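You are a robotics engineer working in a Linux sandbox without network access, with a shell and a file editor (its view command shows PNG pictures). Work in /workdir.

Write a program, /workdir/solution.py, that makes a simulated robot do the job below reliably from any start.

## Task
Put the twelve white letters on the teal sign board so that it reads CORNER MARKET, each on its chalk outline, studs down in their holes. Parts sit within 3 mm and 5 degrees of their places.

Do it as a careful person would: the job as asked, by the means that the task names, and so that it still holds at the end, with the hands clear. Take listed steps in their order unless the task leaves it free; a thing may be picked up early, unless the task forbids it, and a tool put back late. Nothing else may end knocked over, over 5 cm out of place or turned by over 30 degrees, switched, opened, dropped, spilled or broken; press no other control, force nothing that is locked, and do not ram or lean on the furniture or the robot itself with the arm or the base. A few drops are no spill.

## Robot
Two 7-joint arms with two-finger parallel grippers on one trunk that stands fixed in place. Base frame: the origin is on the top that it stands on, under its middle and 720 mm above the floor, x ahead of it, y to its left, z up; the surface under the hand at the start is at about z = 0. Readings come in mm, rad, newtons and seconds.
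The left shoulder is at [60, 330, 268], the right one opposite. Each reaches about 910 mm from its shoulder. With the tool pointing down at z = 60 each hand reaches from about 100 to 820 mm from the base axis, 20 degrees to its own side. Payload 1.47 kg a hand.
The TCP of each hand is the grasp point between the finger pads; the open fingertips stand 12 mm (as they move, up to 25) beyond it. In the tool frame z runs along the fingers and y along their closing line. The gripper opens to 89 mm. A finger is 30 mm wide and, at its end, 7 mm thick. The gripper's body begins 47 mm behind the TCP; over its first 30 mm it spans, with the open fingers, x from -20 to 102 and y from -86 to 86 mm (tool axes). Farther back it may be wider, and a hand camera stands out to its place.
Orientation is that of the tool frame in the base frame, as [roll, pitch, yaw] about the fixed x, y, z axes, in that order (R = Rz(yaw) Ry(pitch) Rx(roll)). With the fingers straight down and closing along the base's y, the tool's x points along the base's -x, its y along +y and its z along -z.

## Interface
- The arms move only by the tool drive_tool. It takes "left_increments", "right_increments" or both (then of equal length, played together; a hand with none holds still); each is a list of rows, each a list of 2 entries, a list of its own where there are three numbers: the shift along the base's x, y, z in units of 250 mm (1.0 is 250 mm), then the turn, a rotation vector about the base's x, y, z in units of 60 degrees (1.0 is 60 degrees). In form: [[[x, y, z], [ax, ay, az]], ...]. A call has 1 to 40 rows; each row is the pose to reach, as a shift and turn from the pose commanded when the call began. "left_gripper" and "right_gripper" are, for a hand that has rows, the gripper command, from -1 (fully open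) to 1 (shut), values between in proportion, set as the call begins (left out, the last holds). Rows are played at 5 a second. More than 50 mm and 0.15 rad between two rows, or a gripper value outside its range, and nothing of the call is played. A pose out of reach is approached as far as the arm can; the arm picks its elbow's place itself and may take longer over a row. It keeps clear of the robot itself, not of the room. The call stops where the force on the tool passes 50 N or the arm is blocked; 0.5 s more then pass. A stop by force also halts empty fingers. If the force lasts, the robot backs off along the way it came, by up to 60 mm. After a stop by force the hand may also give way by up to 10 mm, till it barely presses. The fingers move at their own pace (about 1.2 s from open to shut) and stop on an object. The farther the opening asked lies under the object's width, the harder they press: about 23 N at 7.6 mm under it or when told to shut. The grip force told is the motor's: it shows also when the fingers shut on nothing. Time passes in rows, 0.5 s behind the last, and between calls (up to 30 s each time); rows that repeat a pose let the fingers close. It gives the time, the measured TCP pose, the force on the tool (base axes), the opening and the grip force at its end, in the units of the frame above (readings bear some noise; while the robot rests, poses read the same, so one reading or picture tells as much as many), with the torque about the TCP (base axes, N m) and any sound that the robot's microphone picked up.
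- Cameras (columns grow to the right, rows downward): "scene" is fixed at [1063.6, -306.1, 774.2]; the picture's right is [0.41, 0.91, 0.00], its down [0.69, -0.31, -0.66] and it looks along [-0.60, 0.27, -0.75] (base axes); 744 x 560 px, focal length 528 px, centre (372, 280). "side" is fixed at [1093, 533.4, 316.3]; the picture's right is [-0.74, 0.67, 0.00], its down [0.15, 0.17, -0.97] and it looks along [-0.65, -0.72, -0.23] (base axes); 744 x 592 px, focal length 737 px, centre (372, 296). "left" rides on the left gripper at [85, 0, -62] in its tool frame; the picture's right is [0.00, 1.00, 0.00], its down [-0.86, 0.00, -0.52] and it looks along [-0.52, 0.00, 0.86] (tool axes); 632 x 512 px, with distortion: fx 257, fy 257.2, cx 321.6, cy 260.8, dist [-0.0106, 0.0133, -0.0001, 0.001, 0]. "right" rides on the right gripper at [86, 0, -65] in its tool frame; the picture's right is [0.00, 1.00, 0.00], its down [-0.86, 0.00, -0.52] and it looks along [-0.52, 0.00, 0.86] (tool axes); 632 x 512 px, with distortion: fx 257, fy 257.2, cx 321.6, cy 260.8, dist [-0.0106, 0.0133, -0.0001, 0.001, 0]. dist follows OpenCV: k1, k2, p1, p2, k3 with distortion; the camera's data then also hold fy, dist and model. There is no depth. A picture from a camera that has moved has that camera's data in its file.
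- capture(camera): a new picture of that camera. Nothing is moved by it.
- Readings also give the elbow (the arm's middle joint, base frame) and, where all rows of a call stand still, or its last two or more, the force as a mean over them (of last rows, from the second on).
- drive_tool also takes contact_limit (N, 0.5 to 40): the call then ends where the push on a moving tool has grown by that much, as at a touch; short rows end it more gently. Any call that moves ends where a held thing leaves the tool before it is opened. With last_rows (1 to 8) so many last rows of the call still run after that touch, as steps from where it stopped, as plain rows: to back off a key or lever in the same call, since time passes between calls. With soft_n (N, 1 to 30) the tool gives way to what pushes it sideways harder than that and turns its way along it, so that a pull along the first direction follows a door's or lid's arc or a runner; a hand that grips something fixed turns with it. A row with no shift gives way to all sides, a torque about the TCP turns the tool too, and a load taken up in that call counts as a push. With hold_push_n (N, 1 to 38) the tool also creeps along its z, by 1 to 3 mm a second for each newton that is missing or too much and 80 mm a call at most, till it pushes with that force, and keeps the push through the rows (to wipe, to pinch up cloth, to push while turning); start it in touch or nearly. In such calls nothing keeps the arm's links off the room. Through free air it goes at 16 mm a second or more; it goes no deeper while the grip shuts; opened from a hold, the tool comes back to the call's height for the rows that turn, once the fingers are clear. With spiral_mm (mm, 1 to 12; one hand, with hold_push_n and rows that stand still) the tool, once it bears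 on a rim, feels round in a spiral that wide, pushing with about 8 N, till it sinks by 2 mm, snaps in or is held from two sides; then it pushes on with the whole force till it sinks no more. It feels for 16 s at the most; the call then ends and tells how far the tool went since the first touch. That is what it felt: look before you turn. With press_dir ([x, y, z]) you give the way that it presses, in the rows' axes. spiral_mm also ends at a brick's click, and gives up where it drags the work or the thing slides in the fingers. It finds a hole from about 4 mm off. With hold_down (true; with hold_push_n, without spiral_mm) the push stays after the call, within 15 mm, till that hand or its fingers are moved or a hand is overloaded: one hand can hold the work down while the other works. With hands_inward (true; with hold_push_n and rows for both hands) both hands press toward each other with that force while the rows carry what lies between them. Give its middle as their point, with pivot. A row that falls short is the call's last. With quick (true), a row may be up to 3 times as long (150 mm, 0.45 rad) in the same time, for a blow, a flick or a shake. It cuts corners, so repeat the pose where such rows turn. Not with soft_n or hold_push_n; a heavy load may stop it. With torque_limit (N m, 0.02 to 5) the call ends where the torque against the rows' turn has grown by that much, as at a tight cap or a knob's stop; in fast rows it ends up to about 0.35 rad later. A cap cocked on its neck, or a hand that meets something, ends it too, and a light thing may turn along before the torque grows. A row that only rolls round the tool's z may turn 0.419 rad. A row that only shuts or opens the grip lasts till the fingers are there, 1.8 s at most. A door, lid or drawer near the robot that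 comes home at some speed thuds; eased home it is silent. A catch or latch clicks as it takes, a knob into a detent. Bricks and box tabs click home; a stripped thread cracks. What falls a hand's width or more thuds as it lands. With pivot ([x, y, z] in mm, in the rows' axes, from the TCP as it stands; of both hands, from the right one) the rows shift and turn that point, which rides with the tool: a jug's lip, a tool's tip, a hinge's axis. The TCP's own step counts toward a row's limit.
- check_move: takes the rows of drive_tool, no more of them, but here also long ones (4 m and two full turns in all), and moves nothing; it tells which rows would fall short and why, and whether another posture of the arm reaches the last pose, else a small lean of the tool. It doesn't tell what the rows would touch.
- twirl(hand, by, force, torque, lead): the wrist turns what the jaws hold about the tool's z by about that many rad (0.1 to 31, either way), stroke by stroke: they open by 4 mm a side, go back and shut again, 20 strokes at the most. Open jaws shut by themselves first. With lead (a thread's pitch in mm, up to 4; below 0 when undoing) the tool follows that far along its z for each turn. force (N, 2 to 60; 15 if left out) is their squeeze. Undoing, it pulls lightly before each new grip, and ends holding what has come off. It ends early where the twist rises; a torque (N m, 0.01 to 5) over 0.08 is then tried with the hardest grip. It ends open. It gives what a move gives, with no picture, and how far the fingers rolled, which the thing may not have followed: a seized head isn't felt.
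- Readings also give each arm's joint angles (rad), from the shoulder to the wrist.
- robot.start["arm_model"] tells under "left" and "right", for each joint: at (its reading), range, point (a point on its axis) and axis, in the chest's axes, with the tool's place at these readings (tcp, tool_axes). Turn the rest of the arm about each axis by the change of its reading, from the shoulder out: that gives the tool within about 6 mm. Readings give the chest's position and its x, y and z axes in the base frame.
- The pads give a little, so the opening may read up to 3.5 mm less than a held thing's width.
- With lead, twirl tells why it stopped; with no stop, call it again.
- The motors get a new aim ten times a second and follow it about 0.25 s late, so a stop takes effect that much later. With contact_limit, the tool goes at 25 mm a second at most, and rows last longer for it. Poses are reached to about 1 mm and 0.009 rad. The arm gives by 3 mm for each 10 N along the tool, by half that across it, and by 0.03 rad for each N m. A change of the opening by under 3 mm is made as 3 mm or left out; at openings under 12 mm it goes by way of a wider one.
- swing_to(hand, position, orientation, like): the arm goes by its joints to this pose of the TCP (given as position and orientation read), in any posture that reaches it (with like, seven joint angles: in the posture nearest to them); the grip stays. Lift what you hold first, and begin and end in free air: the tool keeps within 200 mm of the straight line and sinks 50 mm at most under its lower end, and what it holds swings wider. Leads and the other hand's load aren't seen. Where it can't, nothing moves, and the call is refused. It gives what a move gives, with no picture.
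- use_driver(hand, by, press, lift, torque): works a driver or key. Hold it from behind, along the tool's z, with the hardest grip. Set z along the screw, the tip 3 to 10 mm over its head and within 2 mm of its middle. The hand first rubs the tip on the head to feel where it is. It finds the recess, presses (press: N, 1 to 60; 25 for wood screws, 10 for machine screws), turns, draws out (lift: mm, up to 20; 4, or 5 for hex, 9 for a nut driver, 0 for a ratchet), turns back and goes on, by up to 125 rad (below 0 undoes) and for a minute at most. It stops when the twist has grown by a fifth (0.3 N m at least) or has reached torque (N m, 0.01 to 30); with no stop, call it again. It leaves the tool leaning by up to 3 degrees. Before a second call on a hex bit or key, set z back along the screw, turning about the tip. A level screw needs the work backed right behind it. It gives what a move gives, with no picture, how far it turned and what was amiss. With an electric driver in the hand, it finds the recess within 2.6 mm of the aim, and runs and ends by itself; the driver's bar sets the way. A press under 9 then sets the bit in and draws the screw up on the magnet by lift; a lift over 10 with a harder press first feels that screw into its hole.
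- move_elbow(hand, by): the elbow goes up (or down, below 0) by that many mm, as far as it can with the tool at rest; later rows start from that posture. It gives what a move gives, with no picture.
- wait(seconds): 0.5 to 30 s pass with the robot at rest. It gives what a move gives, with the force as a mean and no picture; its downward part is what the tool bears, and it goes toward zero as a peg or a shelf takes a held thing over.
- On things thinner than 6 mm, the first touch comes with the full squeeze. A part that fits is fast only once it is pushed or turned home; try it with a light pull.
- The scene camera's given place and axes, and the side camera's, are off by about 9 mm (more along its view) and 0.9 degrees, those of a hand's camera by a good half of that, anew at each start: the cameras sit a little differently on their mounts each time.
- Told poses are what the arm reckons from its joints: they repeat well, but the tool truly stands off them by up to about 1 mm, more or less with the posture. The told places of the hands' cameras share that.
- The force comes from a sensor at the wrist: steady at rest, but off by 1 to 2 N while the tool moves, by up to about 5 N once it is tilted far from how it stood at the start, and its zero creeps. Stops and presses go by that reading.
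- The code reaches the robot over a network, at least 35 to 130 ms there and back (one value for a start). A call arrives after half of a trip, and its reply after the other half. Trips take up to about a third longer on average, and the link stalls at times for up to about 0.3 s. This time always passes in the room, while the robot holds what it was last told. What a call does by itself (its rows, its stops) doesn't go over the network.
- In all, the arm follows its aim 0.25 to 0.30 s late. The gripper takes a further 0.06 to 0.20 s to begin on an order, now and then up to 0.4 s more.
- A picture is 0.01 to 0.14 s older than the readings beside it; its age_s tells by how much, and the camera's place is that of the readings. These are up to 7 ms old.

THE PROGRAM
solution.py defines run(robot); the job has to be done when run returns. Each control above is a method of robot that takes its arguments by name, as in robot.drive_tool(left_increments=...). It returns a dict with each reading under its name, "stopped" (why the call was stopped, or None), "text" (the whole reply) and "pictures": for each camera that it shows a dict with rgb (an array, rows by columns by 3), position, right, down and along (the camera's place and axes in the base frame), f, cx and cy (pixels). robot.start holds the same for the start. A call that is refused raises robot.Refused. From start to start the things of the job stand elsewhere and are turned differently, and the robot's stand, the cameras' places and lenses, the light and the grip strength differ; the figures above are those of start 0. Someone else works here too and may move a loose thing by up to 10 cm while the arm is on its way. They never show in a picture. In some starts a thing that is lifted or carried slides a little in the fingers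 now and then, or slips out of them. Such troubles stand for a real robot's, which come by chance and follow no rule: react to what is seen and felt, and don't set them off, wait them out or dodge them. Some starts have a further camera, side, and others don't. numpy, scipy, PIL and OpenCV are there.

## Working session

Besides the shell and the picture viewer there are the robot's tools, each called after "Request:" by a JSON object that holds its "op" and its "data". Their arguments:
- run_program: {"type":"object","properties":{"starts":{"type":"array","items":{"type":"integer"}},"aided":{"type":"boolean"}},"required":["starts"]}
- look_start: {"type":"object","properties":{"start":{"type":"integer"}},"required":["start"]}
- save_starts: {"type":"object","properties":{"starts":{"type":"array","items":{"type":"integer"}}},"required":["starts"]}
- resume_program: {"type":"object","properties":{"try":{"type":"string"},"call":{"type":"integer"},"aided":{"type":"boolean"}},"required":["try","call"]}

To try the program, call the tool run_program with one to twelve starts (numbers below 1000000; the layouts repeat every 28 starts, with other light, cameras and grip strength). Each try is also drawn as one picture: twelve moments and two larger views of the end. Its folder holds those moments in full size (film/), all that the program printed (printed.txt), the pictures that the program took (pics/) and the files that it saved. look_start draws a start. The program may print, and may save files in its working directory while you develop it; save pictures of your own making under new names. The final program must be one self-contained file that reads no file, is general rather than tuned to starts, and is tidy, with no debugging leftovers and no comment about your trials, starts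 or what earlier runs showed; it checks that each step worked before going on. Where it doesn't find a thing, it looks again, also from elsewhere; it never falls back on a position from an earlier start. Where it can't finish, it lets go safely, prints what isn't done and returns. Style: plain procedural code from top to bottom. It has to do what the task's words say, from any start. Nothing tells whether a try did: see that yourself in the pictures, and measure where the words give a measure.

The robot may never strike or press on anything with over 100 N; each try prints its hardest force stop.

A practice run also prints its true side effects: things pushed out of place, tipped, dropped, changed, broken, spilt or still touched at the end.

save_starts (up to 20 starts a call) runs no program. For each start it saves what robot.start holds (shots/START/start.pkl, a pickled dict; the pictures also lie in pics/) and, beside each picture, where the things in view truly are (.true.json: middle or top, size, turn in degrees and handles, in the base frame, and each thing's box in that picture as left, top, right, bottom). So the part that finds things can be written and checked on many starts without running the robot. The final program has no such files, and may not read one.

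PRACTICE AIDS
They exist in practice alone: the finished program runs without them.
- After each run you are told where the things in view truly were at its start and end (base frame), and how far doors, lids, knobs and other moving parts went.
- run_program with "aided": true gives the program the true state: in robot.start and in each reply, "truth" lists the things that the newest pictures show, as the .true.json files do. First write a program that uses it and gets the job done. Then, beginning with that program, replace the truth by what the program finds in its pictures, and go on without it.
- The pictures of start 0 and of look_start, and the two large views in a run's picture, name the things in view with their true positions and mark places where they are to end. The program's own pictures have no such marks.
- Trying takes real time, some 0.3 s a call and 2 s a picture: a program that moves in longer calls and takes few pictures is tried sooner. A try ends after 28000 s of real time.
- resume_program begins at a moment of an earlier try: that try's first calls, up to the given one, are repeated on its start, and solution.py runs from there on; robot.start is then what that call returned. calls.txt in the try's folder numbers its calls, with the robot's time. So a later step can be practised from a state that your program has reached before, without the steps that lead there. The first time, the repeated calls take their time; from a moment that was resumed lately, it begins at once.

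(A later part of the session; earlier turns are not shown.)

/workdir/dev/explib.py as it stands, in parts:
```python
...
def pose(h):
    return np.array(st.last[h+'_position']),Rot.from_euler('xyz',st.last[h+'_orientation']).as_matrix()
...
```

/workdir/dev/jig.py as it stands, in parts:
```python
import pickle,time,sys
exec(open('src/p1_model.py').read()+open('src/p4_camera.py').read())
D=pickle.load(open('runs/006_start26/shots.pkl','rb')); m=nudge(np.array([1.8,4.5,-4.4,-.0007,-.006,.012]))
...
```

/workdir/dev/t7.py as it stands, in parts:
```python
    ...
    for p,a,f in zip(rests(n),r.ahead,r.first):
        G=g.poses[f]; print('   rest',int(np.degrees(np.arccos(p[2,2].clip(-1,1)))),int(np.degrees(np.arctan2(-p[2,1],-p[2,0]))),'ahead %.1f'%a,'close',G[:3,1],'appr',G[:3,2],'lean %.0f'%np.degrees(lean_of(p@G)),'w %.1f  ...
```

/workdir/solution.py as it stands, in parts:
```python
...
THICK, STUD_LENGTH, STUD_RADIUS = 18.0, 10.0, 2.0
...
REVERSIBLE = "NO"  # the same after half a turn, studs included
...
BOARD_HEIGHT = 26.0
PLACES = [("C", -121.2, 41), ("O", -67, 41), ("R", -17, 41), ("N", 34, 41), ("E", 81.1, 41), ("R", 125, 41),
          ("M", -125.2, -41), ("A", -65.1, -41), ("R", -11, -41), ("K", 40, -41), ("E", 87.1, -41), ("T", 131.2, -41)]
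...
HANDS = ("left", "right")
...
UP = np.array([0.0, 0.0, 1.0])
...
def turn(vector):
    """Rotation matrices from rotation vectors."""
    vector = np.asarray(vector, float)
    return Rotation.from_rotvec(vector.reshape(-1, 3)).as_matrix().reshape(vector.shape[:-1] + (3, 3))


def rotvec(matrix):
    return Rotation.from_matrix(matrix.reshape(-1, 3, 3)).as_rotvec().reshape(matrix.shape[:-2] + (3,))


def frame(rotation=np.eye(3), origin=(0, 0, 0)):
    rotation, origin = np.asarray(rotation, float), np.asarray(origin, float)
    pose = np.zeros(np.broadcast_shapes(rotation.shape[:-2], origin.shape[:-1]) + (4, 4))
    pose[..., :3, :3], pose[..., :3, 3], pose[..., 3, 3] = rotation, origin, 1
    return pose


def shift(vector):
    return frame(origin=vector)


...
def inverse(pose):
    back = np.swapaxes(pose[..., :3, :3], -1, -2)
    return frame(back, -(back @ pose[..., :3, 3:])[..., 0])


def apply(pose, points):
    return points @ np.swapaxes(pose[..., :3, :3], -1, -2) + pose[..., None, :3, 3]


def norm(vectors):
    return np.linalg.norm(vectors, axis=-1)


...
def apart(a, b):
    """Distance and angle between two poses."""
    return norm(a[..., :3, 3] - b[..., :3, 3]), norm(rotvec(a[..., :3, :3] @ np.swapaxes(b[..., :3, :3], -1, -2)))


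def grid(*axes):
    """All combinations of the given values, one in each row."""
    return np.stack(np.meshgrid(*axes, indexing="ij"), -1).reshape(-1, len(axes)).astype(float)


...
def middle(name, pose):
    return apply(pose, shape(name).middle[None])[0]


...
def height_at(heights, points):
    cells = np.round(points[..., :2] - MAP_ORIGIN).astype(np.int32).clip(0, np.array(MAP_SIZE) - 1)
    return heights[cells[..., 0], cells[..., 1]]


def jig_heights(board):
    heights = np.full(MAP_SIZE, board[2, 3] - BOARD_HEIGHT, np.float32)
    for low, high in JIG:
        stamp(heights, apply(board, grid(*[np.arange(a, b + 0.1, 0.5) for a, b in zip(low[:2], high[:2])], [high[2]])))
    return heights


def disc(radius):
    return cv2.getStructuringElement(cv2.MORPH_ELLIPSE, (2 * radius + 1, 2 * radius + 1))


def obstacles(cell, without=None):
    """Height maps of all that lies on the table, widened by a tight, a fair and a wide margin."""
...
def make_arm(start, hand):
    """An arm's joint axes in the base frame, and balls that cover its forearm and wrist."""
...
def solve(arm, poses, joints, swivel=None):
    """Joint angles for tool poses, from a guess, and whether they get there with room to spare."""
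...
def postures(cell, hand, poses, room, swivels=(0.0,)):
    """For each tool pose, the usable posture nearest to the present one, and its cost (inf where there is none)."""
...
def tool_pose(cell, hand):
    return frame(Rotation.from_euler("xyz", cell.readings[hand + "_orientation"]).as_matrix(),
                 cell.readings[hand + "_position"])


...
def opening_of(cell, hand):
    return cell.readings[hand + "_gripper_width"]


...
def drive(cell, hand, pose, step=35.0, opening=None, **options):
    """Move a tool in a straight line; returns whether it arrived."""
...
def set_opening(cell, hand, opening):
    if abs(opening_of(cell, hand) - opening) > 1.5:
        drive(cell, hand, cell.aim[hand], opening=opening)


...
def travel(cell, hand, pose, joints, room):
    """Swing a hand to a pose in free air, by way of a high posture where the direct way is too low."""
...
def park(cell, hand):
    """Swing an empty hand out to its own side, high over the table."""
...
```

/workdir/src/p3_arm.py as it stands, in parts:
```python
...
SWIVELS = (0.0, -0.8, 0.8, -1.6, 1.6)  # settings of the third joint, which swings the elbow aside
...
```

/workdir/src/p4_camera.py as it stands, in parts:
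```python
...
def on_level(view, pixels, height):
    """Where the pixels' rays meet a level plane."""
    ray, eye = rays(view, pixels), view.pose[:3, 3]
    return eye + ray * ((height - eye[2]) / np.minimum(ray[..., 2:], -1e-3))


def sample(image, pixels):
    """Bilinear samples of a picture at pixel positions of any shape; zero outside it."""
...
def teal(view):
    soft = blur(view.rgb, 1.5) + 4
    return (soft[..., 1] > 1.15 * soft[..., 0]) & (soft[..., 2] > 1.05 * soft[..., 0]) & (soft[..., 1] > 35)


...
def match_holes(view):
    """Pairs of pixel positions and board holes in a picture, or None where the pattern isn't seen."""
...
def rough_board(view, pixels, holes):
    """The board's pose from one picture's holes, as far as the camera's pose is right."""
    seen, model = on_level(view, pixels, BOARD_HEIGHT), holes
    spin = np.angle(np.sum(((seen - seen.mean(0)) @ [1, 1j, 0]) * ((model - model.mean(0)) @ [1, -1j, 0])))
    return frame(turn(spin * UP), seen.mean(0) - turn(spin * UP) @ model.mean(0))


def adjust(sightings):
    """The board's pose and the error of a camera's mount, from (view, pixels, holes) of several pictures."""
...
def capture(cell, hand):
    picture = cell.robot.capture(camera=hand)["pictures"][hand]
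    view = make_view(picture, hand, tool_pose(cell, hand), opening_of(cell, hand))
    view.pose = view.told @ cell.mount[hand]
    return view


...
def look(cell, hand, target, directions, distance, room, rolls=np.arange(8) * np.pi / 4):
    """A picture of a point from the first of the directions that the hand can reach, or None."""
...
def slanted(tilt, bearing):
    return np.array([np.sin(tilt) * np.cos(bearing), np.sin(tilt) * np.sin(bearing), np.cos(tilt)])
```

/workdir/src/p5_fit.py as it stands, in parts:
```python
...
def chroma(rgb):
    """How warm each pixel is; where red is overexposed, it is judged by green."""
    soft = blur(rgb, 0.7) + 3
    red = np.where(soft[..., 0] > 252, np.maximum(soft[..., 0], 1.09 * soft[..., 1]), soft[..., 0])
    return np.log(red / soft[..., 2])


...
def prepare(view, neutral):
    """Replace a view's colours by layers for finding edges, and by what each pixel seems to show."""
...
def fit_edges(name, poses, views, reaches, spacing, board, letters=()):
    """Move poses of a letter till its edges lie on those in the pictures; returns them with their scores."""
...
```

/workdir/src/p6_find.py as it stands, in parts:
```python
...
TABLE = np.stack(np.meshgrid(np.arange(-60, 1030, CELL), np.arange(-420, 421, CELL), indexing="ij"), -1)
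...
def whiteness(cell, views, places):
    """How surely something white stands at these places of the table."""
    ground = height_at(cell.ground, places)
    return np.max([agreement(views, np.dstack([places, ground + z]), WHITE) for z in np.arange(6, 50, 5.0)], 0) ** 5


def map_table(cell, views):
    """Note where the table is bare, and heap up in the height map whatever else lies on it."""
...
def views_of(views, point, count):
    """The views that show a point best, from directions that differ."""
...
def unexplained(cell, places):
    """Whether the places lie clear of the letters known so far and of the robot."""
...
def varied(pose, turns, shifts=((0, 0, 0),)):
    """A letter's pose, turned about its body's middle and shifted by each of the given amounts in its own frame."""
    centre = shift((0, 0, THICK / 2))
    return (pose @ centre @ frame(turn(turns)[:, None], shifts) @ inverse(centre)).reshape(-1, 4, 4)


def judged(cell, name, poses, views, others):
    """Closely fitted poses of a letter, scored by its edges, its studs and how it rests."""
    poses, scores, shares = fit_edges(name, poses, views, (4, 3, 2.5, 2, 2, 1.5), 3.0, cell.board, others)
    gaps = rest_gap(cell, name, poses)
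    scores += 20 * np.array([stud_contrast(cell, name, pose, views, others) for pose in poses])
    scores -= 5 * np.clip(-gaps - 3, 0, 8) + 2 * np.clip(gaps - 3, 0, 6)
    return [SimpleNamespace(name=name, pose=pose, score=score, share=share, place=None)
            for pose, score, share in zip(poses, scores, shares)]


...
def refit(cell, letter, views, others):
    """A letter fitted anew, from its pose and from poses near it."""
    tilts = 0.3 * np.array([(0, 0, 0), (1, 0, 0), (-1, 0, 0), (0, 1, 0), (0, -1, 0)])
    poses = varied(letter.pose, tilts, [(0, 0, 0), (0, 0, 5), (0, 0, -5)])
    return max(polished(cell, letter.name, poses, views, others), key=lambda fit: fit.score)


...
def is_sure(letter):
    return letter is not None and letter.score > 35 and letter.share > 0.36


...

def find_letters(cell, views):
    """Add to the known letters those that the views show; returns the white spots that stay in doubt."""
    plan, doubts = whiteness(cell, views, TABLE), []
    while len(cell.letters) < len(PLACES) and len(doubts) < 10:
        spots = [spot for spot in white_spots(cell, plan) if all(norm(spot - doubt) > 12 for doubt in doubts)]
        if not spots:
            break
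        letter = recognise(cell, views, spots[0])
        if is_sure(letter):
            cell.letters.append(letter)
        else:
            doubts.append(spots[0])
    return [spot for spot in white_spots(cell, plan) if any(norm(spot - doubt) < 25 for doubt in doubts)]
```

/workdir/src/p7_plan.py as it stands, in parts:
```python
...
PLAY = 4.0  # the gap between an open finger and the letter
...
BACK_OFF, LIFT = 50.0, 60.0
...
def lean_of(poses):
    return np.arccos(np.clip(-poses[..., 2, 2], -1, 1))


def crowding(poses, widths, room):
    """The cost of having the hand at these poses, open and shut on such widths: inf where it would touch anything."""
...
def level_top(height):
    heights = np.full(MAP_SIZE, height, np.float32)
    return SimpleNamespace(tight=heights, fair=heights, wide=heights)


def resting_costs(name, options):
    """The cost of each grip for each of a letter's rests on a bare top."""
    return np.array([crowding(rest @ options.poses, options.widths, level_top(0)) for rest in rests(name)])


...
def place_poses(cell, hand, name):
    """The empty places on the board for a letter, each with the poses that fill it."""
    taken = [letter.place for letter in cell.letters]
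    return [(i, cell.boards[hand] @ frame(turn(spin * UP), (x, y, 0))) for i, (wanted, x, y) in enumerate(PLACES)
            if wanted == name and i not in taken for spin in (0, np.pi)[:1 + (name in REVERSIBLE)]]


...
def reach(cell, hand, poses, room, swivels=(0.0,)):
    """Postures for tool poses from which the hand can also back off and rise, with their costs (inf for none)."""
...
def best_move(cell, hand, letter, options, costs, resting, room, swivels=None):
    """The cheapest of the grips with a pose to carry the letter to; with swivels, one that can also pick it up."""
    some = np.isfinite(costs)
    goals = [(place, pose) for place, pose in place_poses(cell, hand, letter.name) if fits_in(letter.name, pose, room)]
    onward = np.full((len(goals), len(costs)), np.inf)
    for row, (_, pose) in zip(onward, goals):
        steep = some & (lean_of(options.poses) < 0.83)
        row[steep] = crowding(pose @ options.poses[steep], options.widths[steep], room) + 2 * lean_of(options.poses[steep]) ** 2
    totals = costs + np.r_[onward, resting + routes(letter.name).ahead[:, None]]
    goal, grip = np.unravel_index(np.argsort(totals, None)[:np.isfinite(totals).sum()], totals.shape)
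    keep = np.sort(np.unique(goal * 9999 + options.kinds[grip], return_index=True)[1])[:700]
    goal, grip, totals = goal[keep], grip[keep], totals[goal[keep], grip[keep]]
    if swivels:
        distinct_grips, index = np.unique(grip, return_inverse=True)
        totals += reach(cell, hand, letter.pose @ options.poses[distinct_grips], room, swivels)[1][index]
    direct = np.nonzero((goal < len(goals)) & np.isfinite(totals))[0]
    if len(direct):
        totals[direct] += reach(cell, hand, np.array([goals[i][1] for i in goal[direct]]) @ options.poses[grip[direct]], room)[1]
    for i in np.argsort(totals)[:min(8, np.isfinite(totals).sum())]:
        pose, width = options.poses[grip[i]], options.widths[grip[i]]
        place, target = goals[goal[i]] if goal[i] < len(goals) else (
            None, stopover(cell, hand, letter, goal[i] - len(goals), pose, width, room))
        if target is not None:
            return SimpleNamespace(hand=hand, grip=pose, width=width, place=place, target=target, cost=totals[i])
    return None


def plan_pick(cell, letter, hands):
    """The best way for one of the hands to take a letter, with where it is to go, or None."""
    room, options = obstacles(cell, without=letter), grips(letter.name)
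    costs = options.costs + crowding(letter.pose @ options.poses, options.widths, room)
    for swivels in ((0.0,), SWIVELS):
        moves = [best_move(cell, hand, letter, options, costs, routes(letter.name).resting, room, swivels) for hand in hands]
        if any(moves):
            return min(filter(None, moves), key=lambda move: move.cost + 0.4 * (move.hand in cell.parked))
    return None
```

```bash
cd /workdir && cat > src/p8_survey.py <<'EOF'


# ---------------------------------------------------------------- getting to know the table

def teal_middle(view):
    """The middle of the teal patch that a picture shows on the table, or None."""
    pixels = np.argwhere(cv2.erode(teal(view).astype(np.uint8), disc(2)))[:, ::-1]
    points = on_level(view, pixels, BOARD_HEIGHT)
    points = points[((points[:, :2] > TABLE[0, 0]) & (points[:, :2] < TABLE[-1, -1])).all(1)]
    return np.median(points, 0) if len(points) > 500 else None


def sweep(cell, hand):
    """Pictures of a hand's half of the table, from high above."""
    room, views = level_top(100), []
    set_opening(cell, hand, 20)
    for row, y in enumerate((60, 220) if hand == "left" else (-110, -280)):
        for x in (790, 620, 450, 280, 120)[::1 - 2 * row]:
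            directions = [slanted(tilt, np.pi * (x > 500)) for tilt in (0, 0.3, 0.6)]
            views.append(look(cell, hand, np.array([x, y, 15.0]), directions, 255, room, np.array([0, np.pi])))
    return list(filter(None, views))


def find_board(cell):
    """Roughly where the board lies, seen by the fixed camera or else by the hands' cameras; None if by none."""
    spot = teal_middle(make_view(cell.robot.start["pictures"]["scene"], "scene", None, 0))
    for hand in HANDS:
        if spot is None:
            spots = [spot for spot in map(teal_middle, sweep(cell, hand)) if spot is not None]
            spot = np.median(spots, 0) if spots else None
    return spot


def calibrate(cell, hand, spot):
    """Measure the board and the mount of a hand's camera together; returns the pictures, or none if that fails."""
    side, sightings = np.pi / 2 * (1 if hand == "left" else -1), []
    set_opening(cell, hand, 20)
    stances = [(0.2, np.pi, 0), (0.5, side, -side), (0.45, -side, -side), (0.45, 0, np.pi), (0.5, np.pi, np.pi),
               (0.3, side, side), (0.4, 0, 0), (0.3, np.pi, -side), (0.3, 0, -side), (0.4, side, 0)]
    for tilt, bearing, roll in stances:
        view = look(cell, hand, spot, [slanted(tilt, bearing)], 220, level_top(45), np.array([roll]))
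        pairs = view and match_holes(view)
        if pairs:
            sightings.append((view, *pairs))
            spot = rough_board(*sightings[0])[:3, 3]
        if len(sightings) >= 5:
            board, mount, residual = adjust(sightings)
            if residual < 0.5:
                cell.boards[hand], cell.mount[hand] = board, mount
                return [view for view, _, _ in sightings]
    return []


def neutral_warmth(cell, views):
    """What white looks like to a camera, judged from the table's wood beside the jig."""
    pixels, warmths = grid(np.arange(4, 630, 4), np.arange(4, 290, 4)), []
    for view in views:
        points = on_level(view, pixels, 0)
        wood = (height_at(cell.ground, points) < 6) & (np.abs(points[:, :2] - (455, 0)) < (335, 380)).all(1)
        warmths.append(sample(chroma(view.rgb), pixels[wood]))
    return np.median(np.concatenate(warmths)) - 0.22


def first_views(cell):
    """Calibrate both cameras and map the table; returns the pictures taken, or none if the board isn't found."""
    spot, views = find_board(cell), []
    for hand in HANDS:
        own = [] if spot is None else calibrate(cell, hand, spot)
        if not own:
            return []
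        cell.board = cell.boards[hand].copy()
        cell.board[:3, 3] = np.mean([board[:3, 3] for board in cell.boards.values()], 0)
        cell.ground = jig_heights(cell.board)
        for view in own:
            view.pose = view.told @ cell.mount[hand]
        own += sweep(cell, hand)
        cell.neutral[hand] = neutral_warmth(cell, own)
        views += [prepare(view, cell.neutral[hand]) for view in own]
    cell.firm = cv2.erode(cell.ground, disc(3))
    map_table(cell, views)
    return views


def views_round(cell, point, distance, count):
    """Pictures of a point from several sides, by the hand whose shoulder is better placed for it."""
    room, views = obstacles(cell), []
    gaps = {hand: norm(point[:2] - cell.arms[hand].point[0, :2]) for hand in HANDS}
    for hand in sorted(HANDS, key=lambda hand: abs(gaps[hand] - 420) + 120 * (hand in cell.parked)):
        outwards = np.angle((point - cell.arms[hand].point[0]) @ [1, 1j, 0])
        for bearing in outwards + np.pi * np.array([0.4, 1, -0.4, 0, 0.7, -0.7]):
            if len(views) < count:
                set_opening(cell, hand, 20)
                view = look(cell, hand, point, [slanted(tilt, bearing) for tilt in (0.45, 0.25)], distance, room)
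                views += [view] if view else []
    return views


def others_than(cell, letter):
    return [other for other in cell.letters if other is not letter]


def tracked(cell, letter, pose, views, spread=0.2):
    """The best fit of a letter near a pose, the same way up."""
    tilts = spread * np.r_[[(0, 0, 0)], np.eye(3), -np.eye(3)]
    others = others_than(cell, letter)
    poses, scores, _ = fit_edges(letter.name, varied(pose, tilts), views, (6, 5, 4, 3), 4.0, cell.board, others)
    poses = np.r_[pose[None], poses[np.argsort(-scores)[:3]]]
    return max(judged(cell, letter.name, poses, views, others), key=lambda fit: fit.score)


def misplacement(cell, letter, pose, hand):
    """How far a pose is from a letter's place on the board, as a share of what is allowed."""
    name, x, y = PLACES[letter.place]
    goals = cell.boards[hand] @ frame(turn(np.outer((0, np.pi)[:1 + (name in REVERSIBLE)], UP)), (x, y, 0))
    distance, angle = apart(goals, pose)
    return np.maximum(distance / 3, angle / np.radians(5)).min()


def recheck(cell, letter, views):
    """Bring what is known of a letter into line with new pictures; it is forgotten if they don't show it there."""
    views = views_of(views, middle(letter.name, letter.pose), 3)
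    if len(views) < 2:
        return
    if letter.place is None:
        fit = refit(cell, letter, views, others_than(cell, letter))
    else:
        fit = tracked(cell, letter, letter.pose, views)
    if not is_sure(fit):
        cell.letters = others_than(cell, letter)
    elif letter.place is None or misplacement(cell, letter, fit.pose, views[0].hand) > 0.85:
        letter.pose, letter.place = fit.pose, None


def rescan(cell, point, radius, views=None):
    """Look anew at all that lies round a point; returns the white spots there that stay in doubt."""
    views = views or views_round(cell, point, 170 + 0.5 * radius, 3 + (radius > 80))
    for letter in list(cell.letters):
        if norm(middle(letter.name, letter.pose)[:2] - point[:2]) < radius:
            recheck(cell, letter, views)
    return find_letters(cell, views, norm(TABLE - point[:2]) < radius + 35) if views else []


def search(cell, point, radius, views=None):
    """Find the letters round a point, looking closer at doubtful spots while any letter is missing."""
    for spot in rescan(cell, point, radius, views):
        if len(cell.letters) < len(PLACES) and unexplained(cell, spot[None])[0]:
            rescan(cell, np.r_[spot, height_at(cell.ground, spot) + 15], 35)


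def survey(cell, views=None):
    """Find the letters on the whole table."""
    views = views or [view for hand in sorted(HANDS, key=cell.parked.__contains__) for view in sweep(cell, hand)]
    search(cell, cell.board[:3, 3], np.inf, views)
EOF
cat > src/p9_run.py <<'EOF'


# ---------------------------------------------------------------- handling a letter

def retreat(cell, hand):
    """Draw an open hand back along its fingers."""
    drive(cell, hand, cell.aim[hand] @ shift(-BACK_OFF * UP), 15)


def rise(cell, hand, height=LIFT):
    return drive(cell, hand, shift(height * UP) @ cell.aim[hand], 12)


def still_holds(cell, move):
    return cell.readings[move.hand + "_finger_force"] > 5 and opening_of(cell, move.hand) > max(6, 0.6 * move.width)


def take(cell, letter, move):
    """Grip a letter and lift it; returns whether the hand holds it."""
    hand, room = move.hand, obstacles(cell)
    grasp = letter.pose @ move.grip
    joints, cost = reach(cell, hand, grasp[None], obstacles(cell, without=letter), move.swivels)
    before = grasp @ shift(-BACK_OFF * UP)
    set_opening(cell, hand, move.width + 2 * PLAY)
    if not (np.isfinite(cost[0]) and travel(cell, hand, before, solve(cell.arms[hand], before, joints[0])[0], room)):
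        return False
    fit = tracked(cell, letter, letter.pose, [capture(cell, hand)])
    distance, angle = apart(fit.pose, letter.pose)
    if not is_sure(fit) or distance > 6 or angle > 0.15:
        return False
    letter.pose = fit.pose
    grasp = letter.pose @ move.grip
    drive(cell, hand, grasp @ shift(-(BACK_OFF - 8) * UP))
    drive(cell, hand, grasp, 5, contact_limit=4)
    if apart(tool_pose(cell, hand), grasp)[0] > 3.5:
        retreat(cell, hand)
        return False
    drive(cell, hand, cell.aim[hand], opening=0)
    if not still_holds(cell, move) or abs(opening_of(cell, hand) + 1.5 - move.width) > 6:
        set_opening(cell, hand, move.width + 2 * PLAY)
        retreat(cell, hand)
        return False
    cell.held, cell.in_hand = letter, inverse(tool_pose(cell, hand)) @ letter.pose
    rise(cell, hand)
    return True


def measure_held(cell, move):
    """Measure how the letter lies in the fingers; returns whether it shows there."""
    if not still_holds(cell, move):
        return False
    name, view = cell.held.name, capture(cell, move.hand)
    for turns, shifts in (((0, -0.12, 0.12), (0,)), (np.arange(-0.9, 1, 0.15), (-8, 0, 8))):
        slides = frame(turn(np.outer(turns, (0, 1, 0)))[:, None], grid(shifts, (0,), shifts)).reshape(-1, 4, 4)
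        pads = shift(cell.in_hand[:3, 3])
        poses = view.tool @ pads @ slides @ inverse(pads) @ cell.in_hand
        poses, scores, _ = fit_edges(name, poses, [view], (6, 5, 4, 3), 4.0, cell.board)
        poses = np.r_[[view.tool @ cell.in_hand], poses[np.argsort(-scores)[:4]]]
        poses, scores, shares = fit_edges(name, poses, [view], (3, 2.5, 2, 1.5, 1.2, 1, 1, 1), 2.0, cell.board)
        best = scores.argmax()
        if shares[best] > 0.5:
            break
    if shares[best] > 0.36:
        cell.in_hand = inverse(view.tool) @ poses[best]
    return shares[best] > 0.36


def replan(cell, move):
    """Where to carry the held letter, with the grip as it has turned out; None if there is no such place."""
    letter, grip, room = cell.held, inverse(cell.in_hand)[None], obstacles(cell)
    options = SimpleNamespace(poses=grip, widths=np.array([move.width]), costs=np.zeros(1), kinds=np.zeros(1, int))
    return best_move(cell, move.hand, letter, options, options.costs, resting_costs(letter.name, options), room)


def carry(cell, move):
    """Bring the held letter over its target; returns whether it is there and measured anew."""
    room, above = obstacles(cell), shift(LIFT * UP) @ move.target @ inverse(cell.in_hand)
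    joints, cost = postures(cell, move.hand, above[None], room, SWIVELS[:3])
    return np.isfinite(cost[0]) and travel(cell, move.hand, above, joints[0], room) and measure_held(cell, move)


def height_over(cell, move):
    """How far the held letter is above its target."""
    return (tool_pose(cell, move.hand) @ cell.in_hand - move.target)[2, 3]


def lower(cell, move, height, step, **options):
    return drive(cell, move.hand, shift(height * UP) @ move.target @ inverse(cell.in_hand), step, **options)


def insert(cell, move):
    """Lower the held letter's studs into their holes; returns whether it went home."""
    for _ in range(3):
        lower(cell, move, 35, 15)
        if not lower(cell, move, STUD_LENGTH + 4, 5, contact_limit=4):
            break
        lower(cell, move, -2, 2, contact_limit=5)
        if height_over(cell, move) > 1.5:
            drive(cell, move.hand, cell.aim[move.hand], hold_push_n=10, spiral_mm=3, press_dir=(-UP).tolist())
        if height_over(cell, move) < 2:
            return True
        rise(cell, move.hand, 35)
        if not measure_held(cell, move):
            return False
    rise(cell, move.hand, 25)
    return False


def set_down(cell, move):
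    """Lower the held letter till it touches."""
    lower(cell, move, 45, 15)
    lower(cell, move, 8, 5, contact_limit=3) and lower(cell, move, -6, 2, contact_limit=2)


def release(cell, move):
    """Open the fingers and draw them back; returns whether the letter then shows at its target."""
    letter, hand = cell.held, move.hand
    drive(cell, hand, cell.aim[hand], opening=min(move.width, opening_of(cell, hand) + 2) + 2 * PLAY)
    retreat(cell, hand)
    letter.pose, letter.place, cell.held = move.target, move.place, None
    fit = tracked(cell, letter, letter.pose, [capture(cell, hand)])
    if letter.place is None and is_sure(fit):
        letter.pose = fit.pose
        return apart(fit.pose, move.target)[1] < 0.3
    return is_sure(fit) and misplacement(cell, letter, fit.pose, hand) < 0.85


def deliver(cell, move):
    """Carry the held letter to the board or to a stopover and let go; returns whether that went as planned."""
    letter, back = cell.held, SimpleNamespace(**{**vars(move), "place": None, "target": cell.held.pose})
    onward = measure_held(cell, move) and replan(cell, move)
    if onward and carry(cell, onward):
        if onward.place is None:
            set_down(cell, onward)
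            return release(cell, onward)
        if insert(cell, onward):
            return release(cell, onward)
    if still_holds(cell, move):
        carry(cell, back)
    if still_holds(cell, move):
        set_down(cell, back)
        release(cell, back)
    else:
        letter.pose = tool_pose(cell, move.hand) @ cell.in_hand
        cell.letters, cell.held = others_than(cell, letter), None
    return False


# ---------------------------------------------------------------- the job

def next_move(cell):
    """The loose letter to handle next, and how; letters that have given trouble come last."""
    loose = [letter for letter in cell.letters if letter.place is None and place_poses(cell, "left", letter.name)]
    working = next(hand for hand in HANDS if hand not in cell.parked)
    here = tool_pose(cell, working)[:3, 3]
    loose.sort(key=lambda letter: 1000 * len(letter.failed) + 400 * (letter.pose[2, 2] < 0.8)
               + norm(letter.pose[:3, 3] - here) - 4 * letter.pose[2, 3])
    for letter in loose:
        move = plan_pick(cell, letter, HANDS)
        if move:
            return letter, move
    return None, None


def check_board(cell):
    """Look at the letters on the board from several sides."""
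    for x in (-85, 85):
        rescan(cell, apply(cell.board, np.array([[x, 0, THICK]]))[0], 100)


def missing(cell):
    taken = [letter.place for letter in cell.letters]
    return [name for i, (name, _, _) in enumerate(PLACES) if i not in taken]


def set_letters(cell):
    """Handle one letter after another, till the board is full and checked or nothing helps any more."""
    surveys = 0
    for _ in range(70):
        letter, move = next_move(cell)
        if letter:
            if not (take(cell, letter, move) and deliver(cell, move)):
                letter.failed.append(move.grip)
                search(cell, np.r_[letter.pose[:2, 3], 20], 110)
        elif not missing(cell):
            check_board(cell)
            if not missing(cell):
                return
        elif surveys < 3:
            surveys += 1
            survey(cell)
        else:
            return


def run(robot):
    start = robot.start
    cell = SimpleNamespace(robot=robot, readings=start, arms={hand: make_arm(start, hand) for hand in HANDS},
                           parked=set(), letters=[], held=None, in_hand=None, boards={}, neutral={},
                           mount={hand: np.eye(4) for hand in HANDS})
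    cell.aim = {hand: tool_pose(cell, hand) for hand in HANDS}
    views = first_views(cell)
    if not views:
        print("Not done: the sign board wasn't found, so no letter is set.")
        return
    survey(cell, views)
    del views
    set_letters(cell)
    for hand in HANDS:
        park(cell, hand)
    print("Not done: these letters aren't set: " + " ".join(missing(cell)) if missing(cell) else "All letters are set.")
EOF
python3 - <<'EOF'
import re
def sub(f,a,b):
    s=open(f).read(); assert a in s,(f,a); open(f,'w').write(s.replace(a,b))
sub('src/p4_camera.py',"""    view.pose = view.told @ cell.mount[hand]
    return view
""","""    view.pose = view.told @ cell.mount[hand]
    return prepare(view, cell.neutral[hand]) if hand in cell.neutral else view
""")
sub('src/p6_find.py',"""def find_letters(cell, views):
    \"\"\"Add to the known letters those that the views show; returns the white spots that stay in doubt.\"\"\"
    plan, doubts = whiteness(cell, views, TABLE), []""","""def find_letters(cell, views, region):
    \"\"\"Add to the known letters those that the views show in a region; returns the white spots that stay in doubt.\"\"\"
    plan, doubts = whiteness(cell, views, TABLE) * region, []""")
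sub('src/p6_find.py',"share=share, place=None)","share=share, place=None, failed=[])")
sub('src/p7_plan.py',"place=place, target=target, cost=totals[i])","place=place, target=target, cost=totals[i],\n                                   swivels=swivels)")
sub('src/p7_plan.py',"""    costs = options.costs + crowding(letter.pose @ options.poses, options.widths, room)
""","""    costs = options.costs + crowding(letter.pose @ options.poses, options.widths, room)
    for grip in letter.failed:
        costs += 0.6 * (apart(options.poses, grip)[1] < 0.4)
""")
EOF
cat > dev/trace.py <<'EOF'


# ======== development tracing
import time as _t, pickle as _p, os as _os
np.set_printoptions(precision=1,suppress=True,linewidth=220)
_S=SimpleNamespace(n=0,cell=None,t0=_t.time(),last=None,recs=[],fit=None)
def _log(*a): print('[%d %.0f|%d]'%(_S.n,_S.cell.readings['clock'] if _S.cell else 0,_t.time()-_S.t0),*a,flush=True)
def _desc(l,pose=None):
    p=l.pose if pose is None else pose; c=apply(p,np.array([[0,0,4.]]))[0]
    return '%s(%.0f,%.0f,%.0f y%.0f t%.0f)'%(l.name,*c,np.degrees(np.arctan2(p[1,0],p[0,0])),np.degrees(np.arccos(np.clip(p[2,2],-1,1))))
def _d6(a,b): return '%s %s'%(a[:3,3]-b[:3,3],np.degrees(rotvec(a[:3,:3]@b[:3,:3].T)))
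def _wrap(name):
    def deco(f):
        g=globals()[name]; globals()[name]=lambda *a,**k: f(g,*a,**k)
    return deco
_mv=make_view
def make_view(pic,hand,tool,opening):
    v=_mv(pic,hand,tool,opening); v.raw=v.rgb.astype(np.uint8); v.no=_S.n; _S.n+=hand!='scene'; _S.last=v; return v
def _keep(tag,v,**k):
    _S.recs.append(dict(tag=tag,no=v.no,png=cv2.imencode('.png',v.raw)[1],pose=v.pose,told=v.told,tool=v.tool,focal=v.focal,centre=v.centre,hand=v.hand,opening=v.opening,inside=np.packbits(v.inside),
        letters=[(l.name,l.pose,l.place) for l in _S.cell.letters],**k))
@_wrap('first_views')
def _(g,cell):
    _S.cell=cell; r=g(cell)
    for h in cell.boards: _log('cal',h,cell.boards[h][:3,3],'yaw %.2f'%np.degrees(rotvec(cell.boards[h][:3,:3]@turn(np.pi*UP))[2]),'mount',_d6(cell.mount[h],np.eye(4)),'neutral %.2f'%cell.neutral[h])
    return r
@_wrap('rescan')
def _(g,cell,point,radius,views=None):
    before=list(cell.letters); r=g(cell,point,radius,views)
    _log('rescan',point[:2],radius,'n',len(cell.letters),'gone',[_desc(l) for l in before if not any(l is k for k in cell.letters)],'new',[_desc(l)+'%.0f/%.2f'%(l.score,l.share) for l in cell.letters if not any(l is k for k in before)],'doubts',np.round(r).tolist()); return r
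@_wrap('recheck')
def _(g,cell,l,views):
    p,pl=l.pose,l.place; g(cell,l,views)
    if pl is not None and l.place is None or apart(p,l.pose)[0]>4 or apart(p,l.pose)[1]>.1: _log('  recheck',_desc(l,p),pl,'->',_desc(l))
@_wrap('tracked')
def _(g,cell,l,pose,views,*a):
    f=g(cell,l,pose,views,*a)
    if len(views)==1: _keep('track',views[0],name=l.name,start=pose,fit=f.pose,place=l.place)
    _log('  track',l.name,len(views),_d6(f.pose,pose),'%.0f/%.2f'%(f.score,f.share)); return f
@_wrap('fit_edges')
def _(g,*a,**k):
    _S.fit=g(*a,**k); return _S.fit
@_wrap('measure_held')
def _(g,cell,move):
    p=cell.in_hand; n=_S.n; r=g(cell,move)
    if _S.n>n: _keep('held',_S.last,name=cell.held.name,start=_S.last.tool@p,fit=_S.last.tool@cell.in_hand,place=move.place,target=move.target)
    _log('  held',r,_d6(cell.in_hand,p),'%.0f/%.2f'%(_S.fit[1].max(),_S.fit[2][_S.fit[1].argmax()]),'w',opening_of(cell,move.hand)); return r
def _mdesc(m): return m and '%s w%.0f c%.1f -> %s lean %.0f'%(m.hand,m.width,m.cost,m.place if m.place is not None else m.target[:2,3],np.degrees(lean_of(m.target@m.grip)))
@_wrap('take')
def _(g,cell,l,m):
    _log('TAKE',_desc(l),'lean %.0f'%np.degrees(lean_of(l.pose@m.grip)),_mdesc(m)); r=g(cell,l,m)
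    if not r: _log('  take FAILED')
    return r
@_wrap('replan')
def _(g,cell,m):
    r=g(cell,m)
    if not r or r.place!=m.place: _log('  replan',_mdesc(r))
    return r
@_wrap('plan_pick')
def _(g,cell,l,hands):
    r=g(cell,l,hands)
    if not r: _log('  NO PLAN',_desc(l))
    return r
for _n in ('deliver','insert','carry','travel','swing'):
    @_wrap(_n)
    def _(g,*a,_n=_n):
        r=g(*a)
        if not r: _log('  '+_n+' FAILED')
        return r
@_wrap('command')
def _(g,cell,control,**k):
    try: r=g(cell,control,**k)
    except cell.robot.Refused as e: _log('  REFUSED',str(e)[:200]); raise
    if r and 'contact_limit' not in k or 'hold_push_n' in k: _log('  stop:',control,r,'|',cell.readings['text'][:300].replace('\n',' '))
    return r
@_wrap('drive')
def _(g,cell,hand,pose,step=35.,opening=None,**k):
    r=g(cell,hand,pose,step,opening,**k)
    if (k and (not r or step<5)) or opening==0: _log('   drive',r,'off',tool_pose(cell,hand)[:3,3]-pose[:3,3],'F',np.array(cell.readings[hand+'_wrist_force']),'w',opening_of(cell,hand),cell.readings['stopped'] and cell.readings['stopped'][:30])
    return r
@_wrap('run')
def _(g,robot):
    try: g(robot)
    finally:
        c=_S.cell
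        if c is not None: _p.dump(dict(recs=_S.recs,boards=c.boards,mount=c.mount,neutral=c.neutral),open('recs.pkl','wb'))
EOF
cat > mk.sh <<'EOF'
#!/bin/bash
# mk.sh [extra files]: build solution.py
cd /workdir && cat src/p*.py "$@" > solution.py && python3 -m py_compile solution.py && wc -l solution.py
EOF
chmod +x mk.sh && ./mk.sh dev/trace.py
```

```text
1621 solution.py
```

Request:
{"op": "run_program", "data": {"starts": [0], "aided": true}}

```text
start 0: the program ran to its end; ended at 633 s after 362 calls; force stops 1, the hardest at 62 N; side effects: none; picture: runs/009_start0/film.png
truly, at the start (base frame, mm): cut c letter middle [451.0, -113.0, 30.0], turned 180.0 degrees; cut o letter middle [349.0, -150.0, 14.0], turned -175.0 degrees; cut r letter middle [537.0, -201.0, 30.0], turned -180.0 degrees; cut n letter middle [789.0, -227.0, 15.0], turned -28.0 degrees; cut e letter middle [508.0, -291.0, 13.0], turned -160.0 degrees; cut r letter middle [811.0, 132.0, 14.0], turned -169.0 degrees; cut m letter middle [623.0, -113.0, 30.0], turned 180.0 degrees; cut a letter middle [451.0, -201.0, 30.0], turned -90.0 degrees; cut r letter middle [251.0, -154.0, 14.0], turned -92.0 degrees; cut k letter middle [707.0, -280.0, 14.0], turned 168.0 degrees; cut e letter middle [640.0, 173.0, 13.0], turned 129.0 degrees; cut t letter middle [339.0, -257.0, 12.0], turned -58.0 degrees; sign board middle [455.0, 36.0, 20.0], turned 180.0 degrees; sign jig board middle [455.0, -54.0, 13.0], turned 180.0 degrees
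truly, at the end (base frame, mm): cut c letter middle [575.0, -5.0, 30.0], turned 180.0 degrees; cut o letter middle [521.0, -5.0, 30.0], turned -180.0 degrees; cut r letter middle [471.0, -5.0, 30.0], turned -180.0 degrees; cut n letter middle [421.0, -6.0, 30.0], turned 0.0 degrees; cut e letter middle [373.0, -5.0, 30.0], turned -180.0 degrees; cut r letter middle [329.0, -5.0, 30.0], turned -180.0 degrees; cut m letter middle [580.0, 77.0, 30.0], turned 180.0 degrees; cut a letter middle [519.0, 76.0, 30.0], turned -180.0 degrees; cut r letter middle [466.0, 77.0, 30.0], turned 180.0 degrees; cut k letter middle [415.0, 77.0, 30.0], turned 180.0 degrees; cut e letter middle [367.0, 77.0, 30.0], turned 180.0 degrees; cut t letter middle [323.0, 77.0, 30.0], turned -180.0 degrees
18) lean 18 right w56 c1.8 -> 9 lean 0
[94 574|1224]   REFUSED it found no way there; nothing moved
[94 574|1224]   swing FAILED
[94 574|1224]   travel FAILED
[94 574|1224]   take FAILED
[95 578|1227]   REFUSED it found no way there; nothing moved
[95 578|1227]   swing FAILED
[95 578|1227]   travel FAILED
[98 585|1234] rescan [235.3 231.1] 110 n 12 gone [] new [] doubts []
[98 585|1234] TAKE K(235,232,13 y-91 t17) lean 18 right w56 c1.8 -> 9 lean 30
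[99 590|1237]   track K 1 [-0.1 -0.3  0.3] [-0.6 -0.7  0.2] 208/0.81
[99 595|1241]    drive True off [-0.2  0.2 -0.1] F [ 0.8  0.1 -1. ] w 56.0 None
[100 596|1243]   held True [-3.7 -0.   0.4] [-0.6 -7.1 -0.6] 175/0.69 w 56.0
[101 601|1248]   held True [ 3.6  0.3 -0.7] [0.9 7.6 0.9] 200/0.81 w 56.0
[101 605|1257]    drive False off [-0.5  0.1  9.1] F [ 0.5 -0.8 -1.1] w 56.0 stopped in row 6 (right hand):
[101 608|1280]   stop: drive_tool stopped in row 1 (right hand): it sank and bears again, or is held from two sides; the commanded pose is now the measured one | clock: 608.1 left_position: [362.9, 537.0, 392.5] left_orientation: [2.87, 0.117, 2.574] left_wrist_force: [-0.2, -0.2, 0.7] left_mean force: [-0.29, -0.16, 0.73] left_ft_torque: [0.02, 0.0, -0.02] left_gripper_width: 64.1 left_finger_force: 0.1 left_joint angles: [-0.606, -0.6, 0.005, 2.203, 0.0, 1
[101 608|1280]    drive False off [-0.7 -0.6 -7.6] F [ 0.8 -0.3 -0.4] w 56.0 stopped in row 1 (right hand):
[102 611|1285]   track K 1 [-1.2 -0.6 -0.2] [-1.2  1.2 -0.2] 138/0.67
[106 621|1294]   track O 3 [-1.2 -0.1 -1.5] [-0.4  0.3 -0. ] 114/0.75
[106 621|1294]   track R 3 [-1.3 -0.4 -0.5] [-0.   0.9 -0.1] 118/0.69
[106 621|1294]   track A 3 [-1.1 -0.2 -1.4] [ 0.3  0.  -0. ] 136/0.71
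[106 621|1294]   track R 3 [-0.9 -0.  -0.2] [ 0.2  0.7 -0.1] 138/0.72
[106 621|1294]   track C 3 [-0.7 -0.2 -0.6] [-0.3 -0.2  0. ] 129/0.74
[106 621|1294]   track M 3 [-1.   0.1 -0.9] [ 0.2  0.2 -0.2] 174/0.72
[106 621|1294] rescan [540.   35.6] 100 n 12 gone [] new [] doubts []
[110 629|1302]   track R 3 [-1.1  0.1 -1.5] [-0.2  0.6  0. ] 141/0.74
[110 629|1303]   track E 3 [-0.8 -0.  -0.6] [-0.   0.1  0.1] 123/0.72
[110 629|1303]   track E 3 [-1.2  0.3 -1.8] [ 0.5  0.7 -0. ] 114/0.70
[110 629|1303]   track K 3 [-0.6 -0.  -0.9] [ 0.1  0.1 -0.3] 125/0.68
[110 629|1303]   track N 3 [-0.3 -0.5 -1. ] [-0.2 -0.  -0. ] 139/0.74
[110 629|1303]   track T 3 [-0.9  0.2 -0.5] [0.1 0.7 0.3] 95/0.69
[110 629|1303] rescan [370.   35.5] 100 n 12 gone [] new [] doubts []
All letters are set.
```

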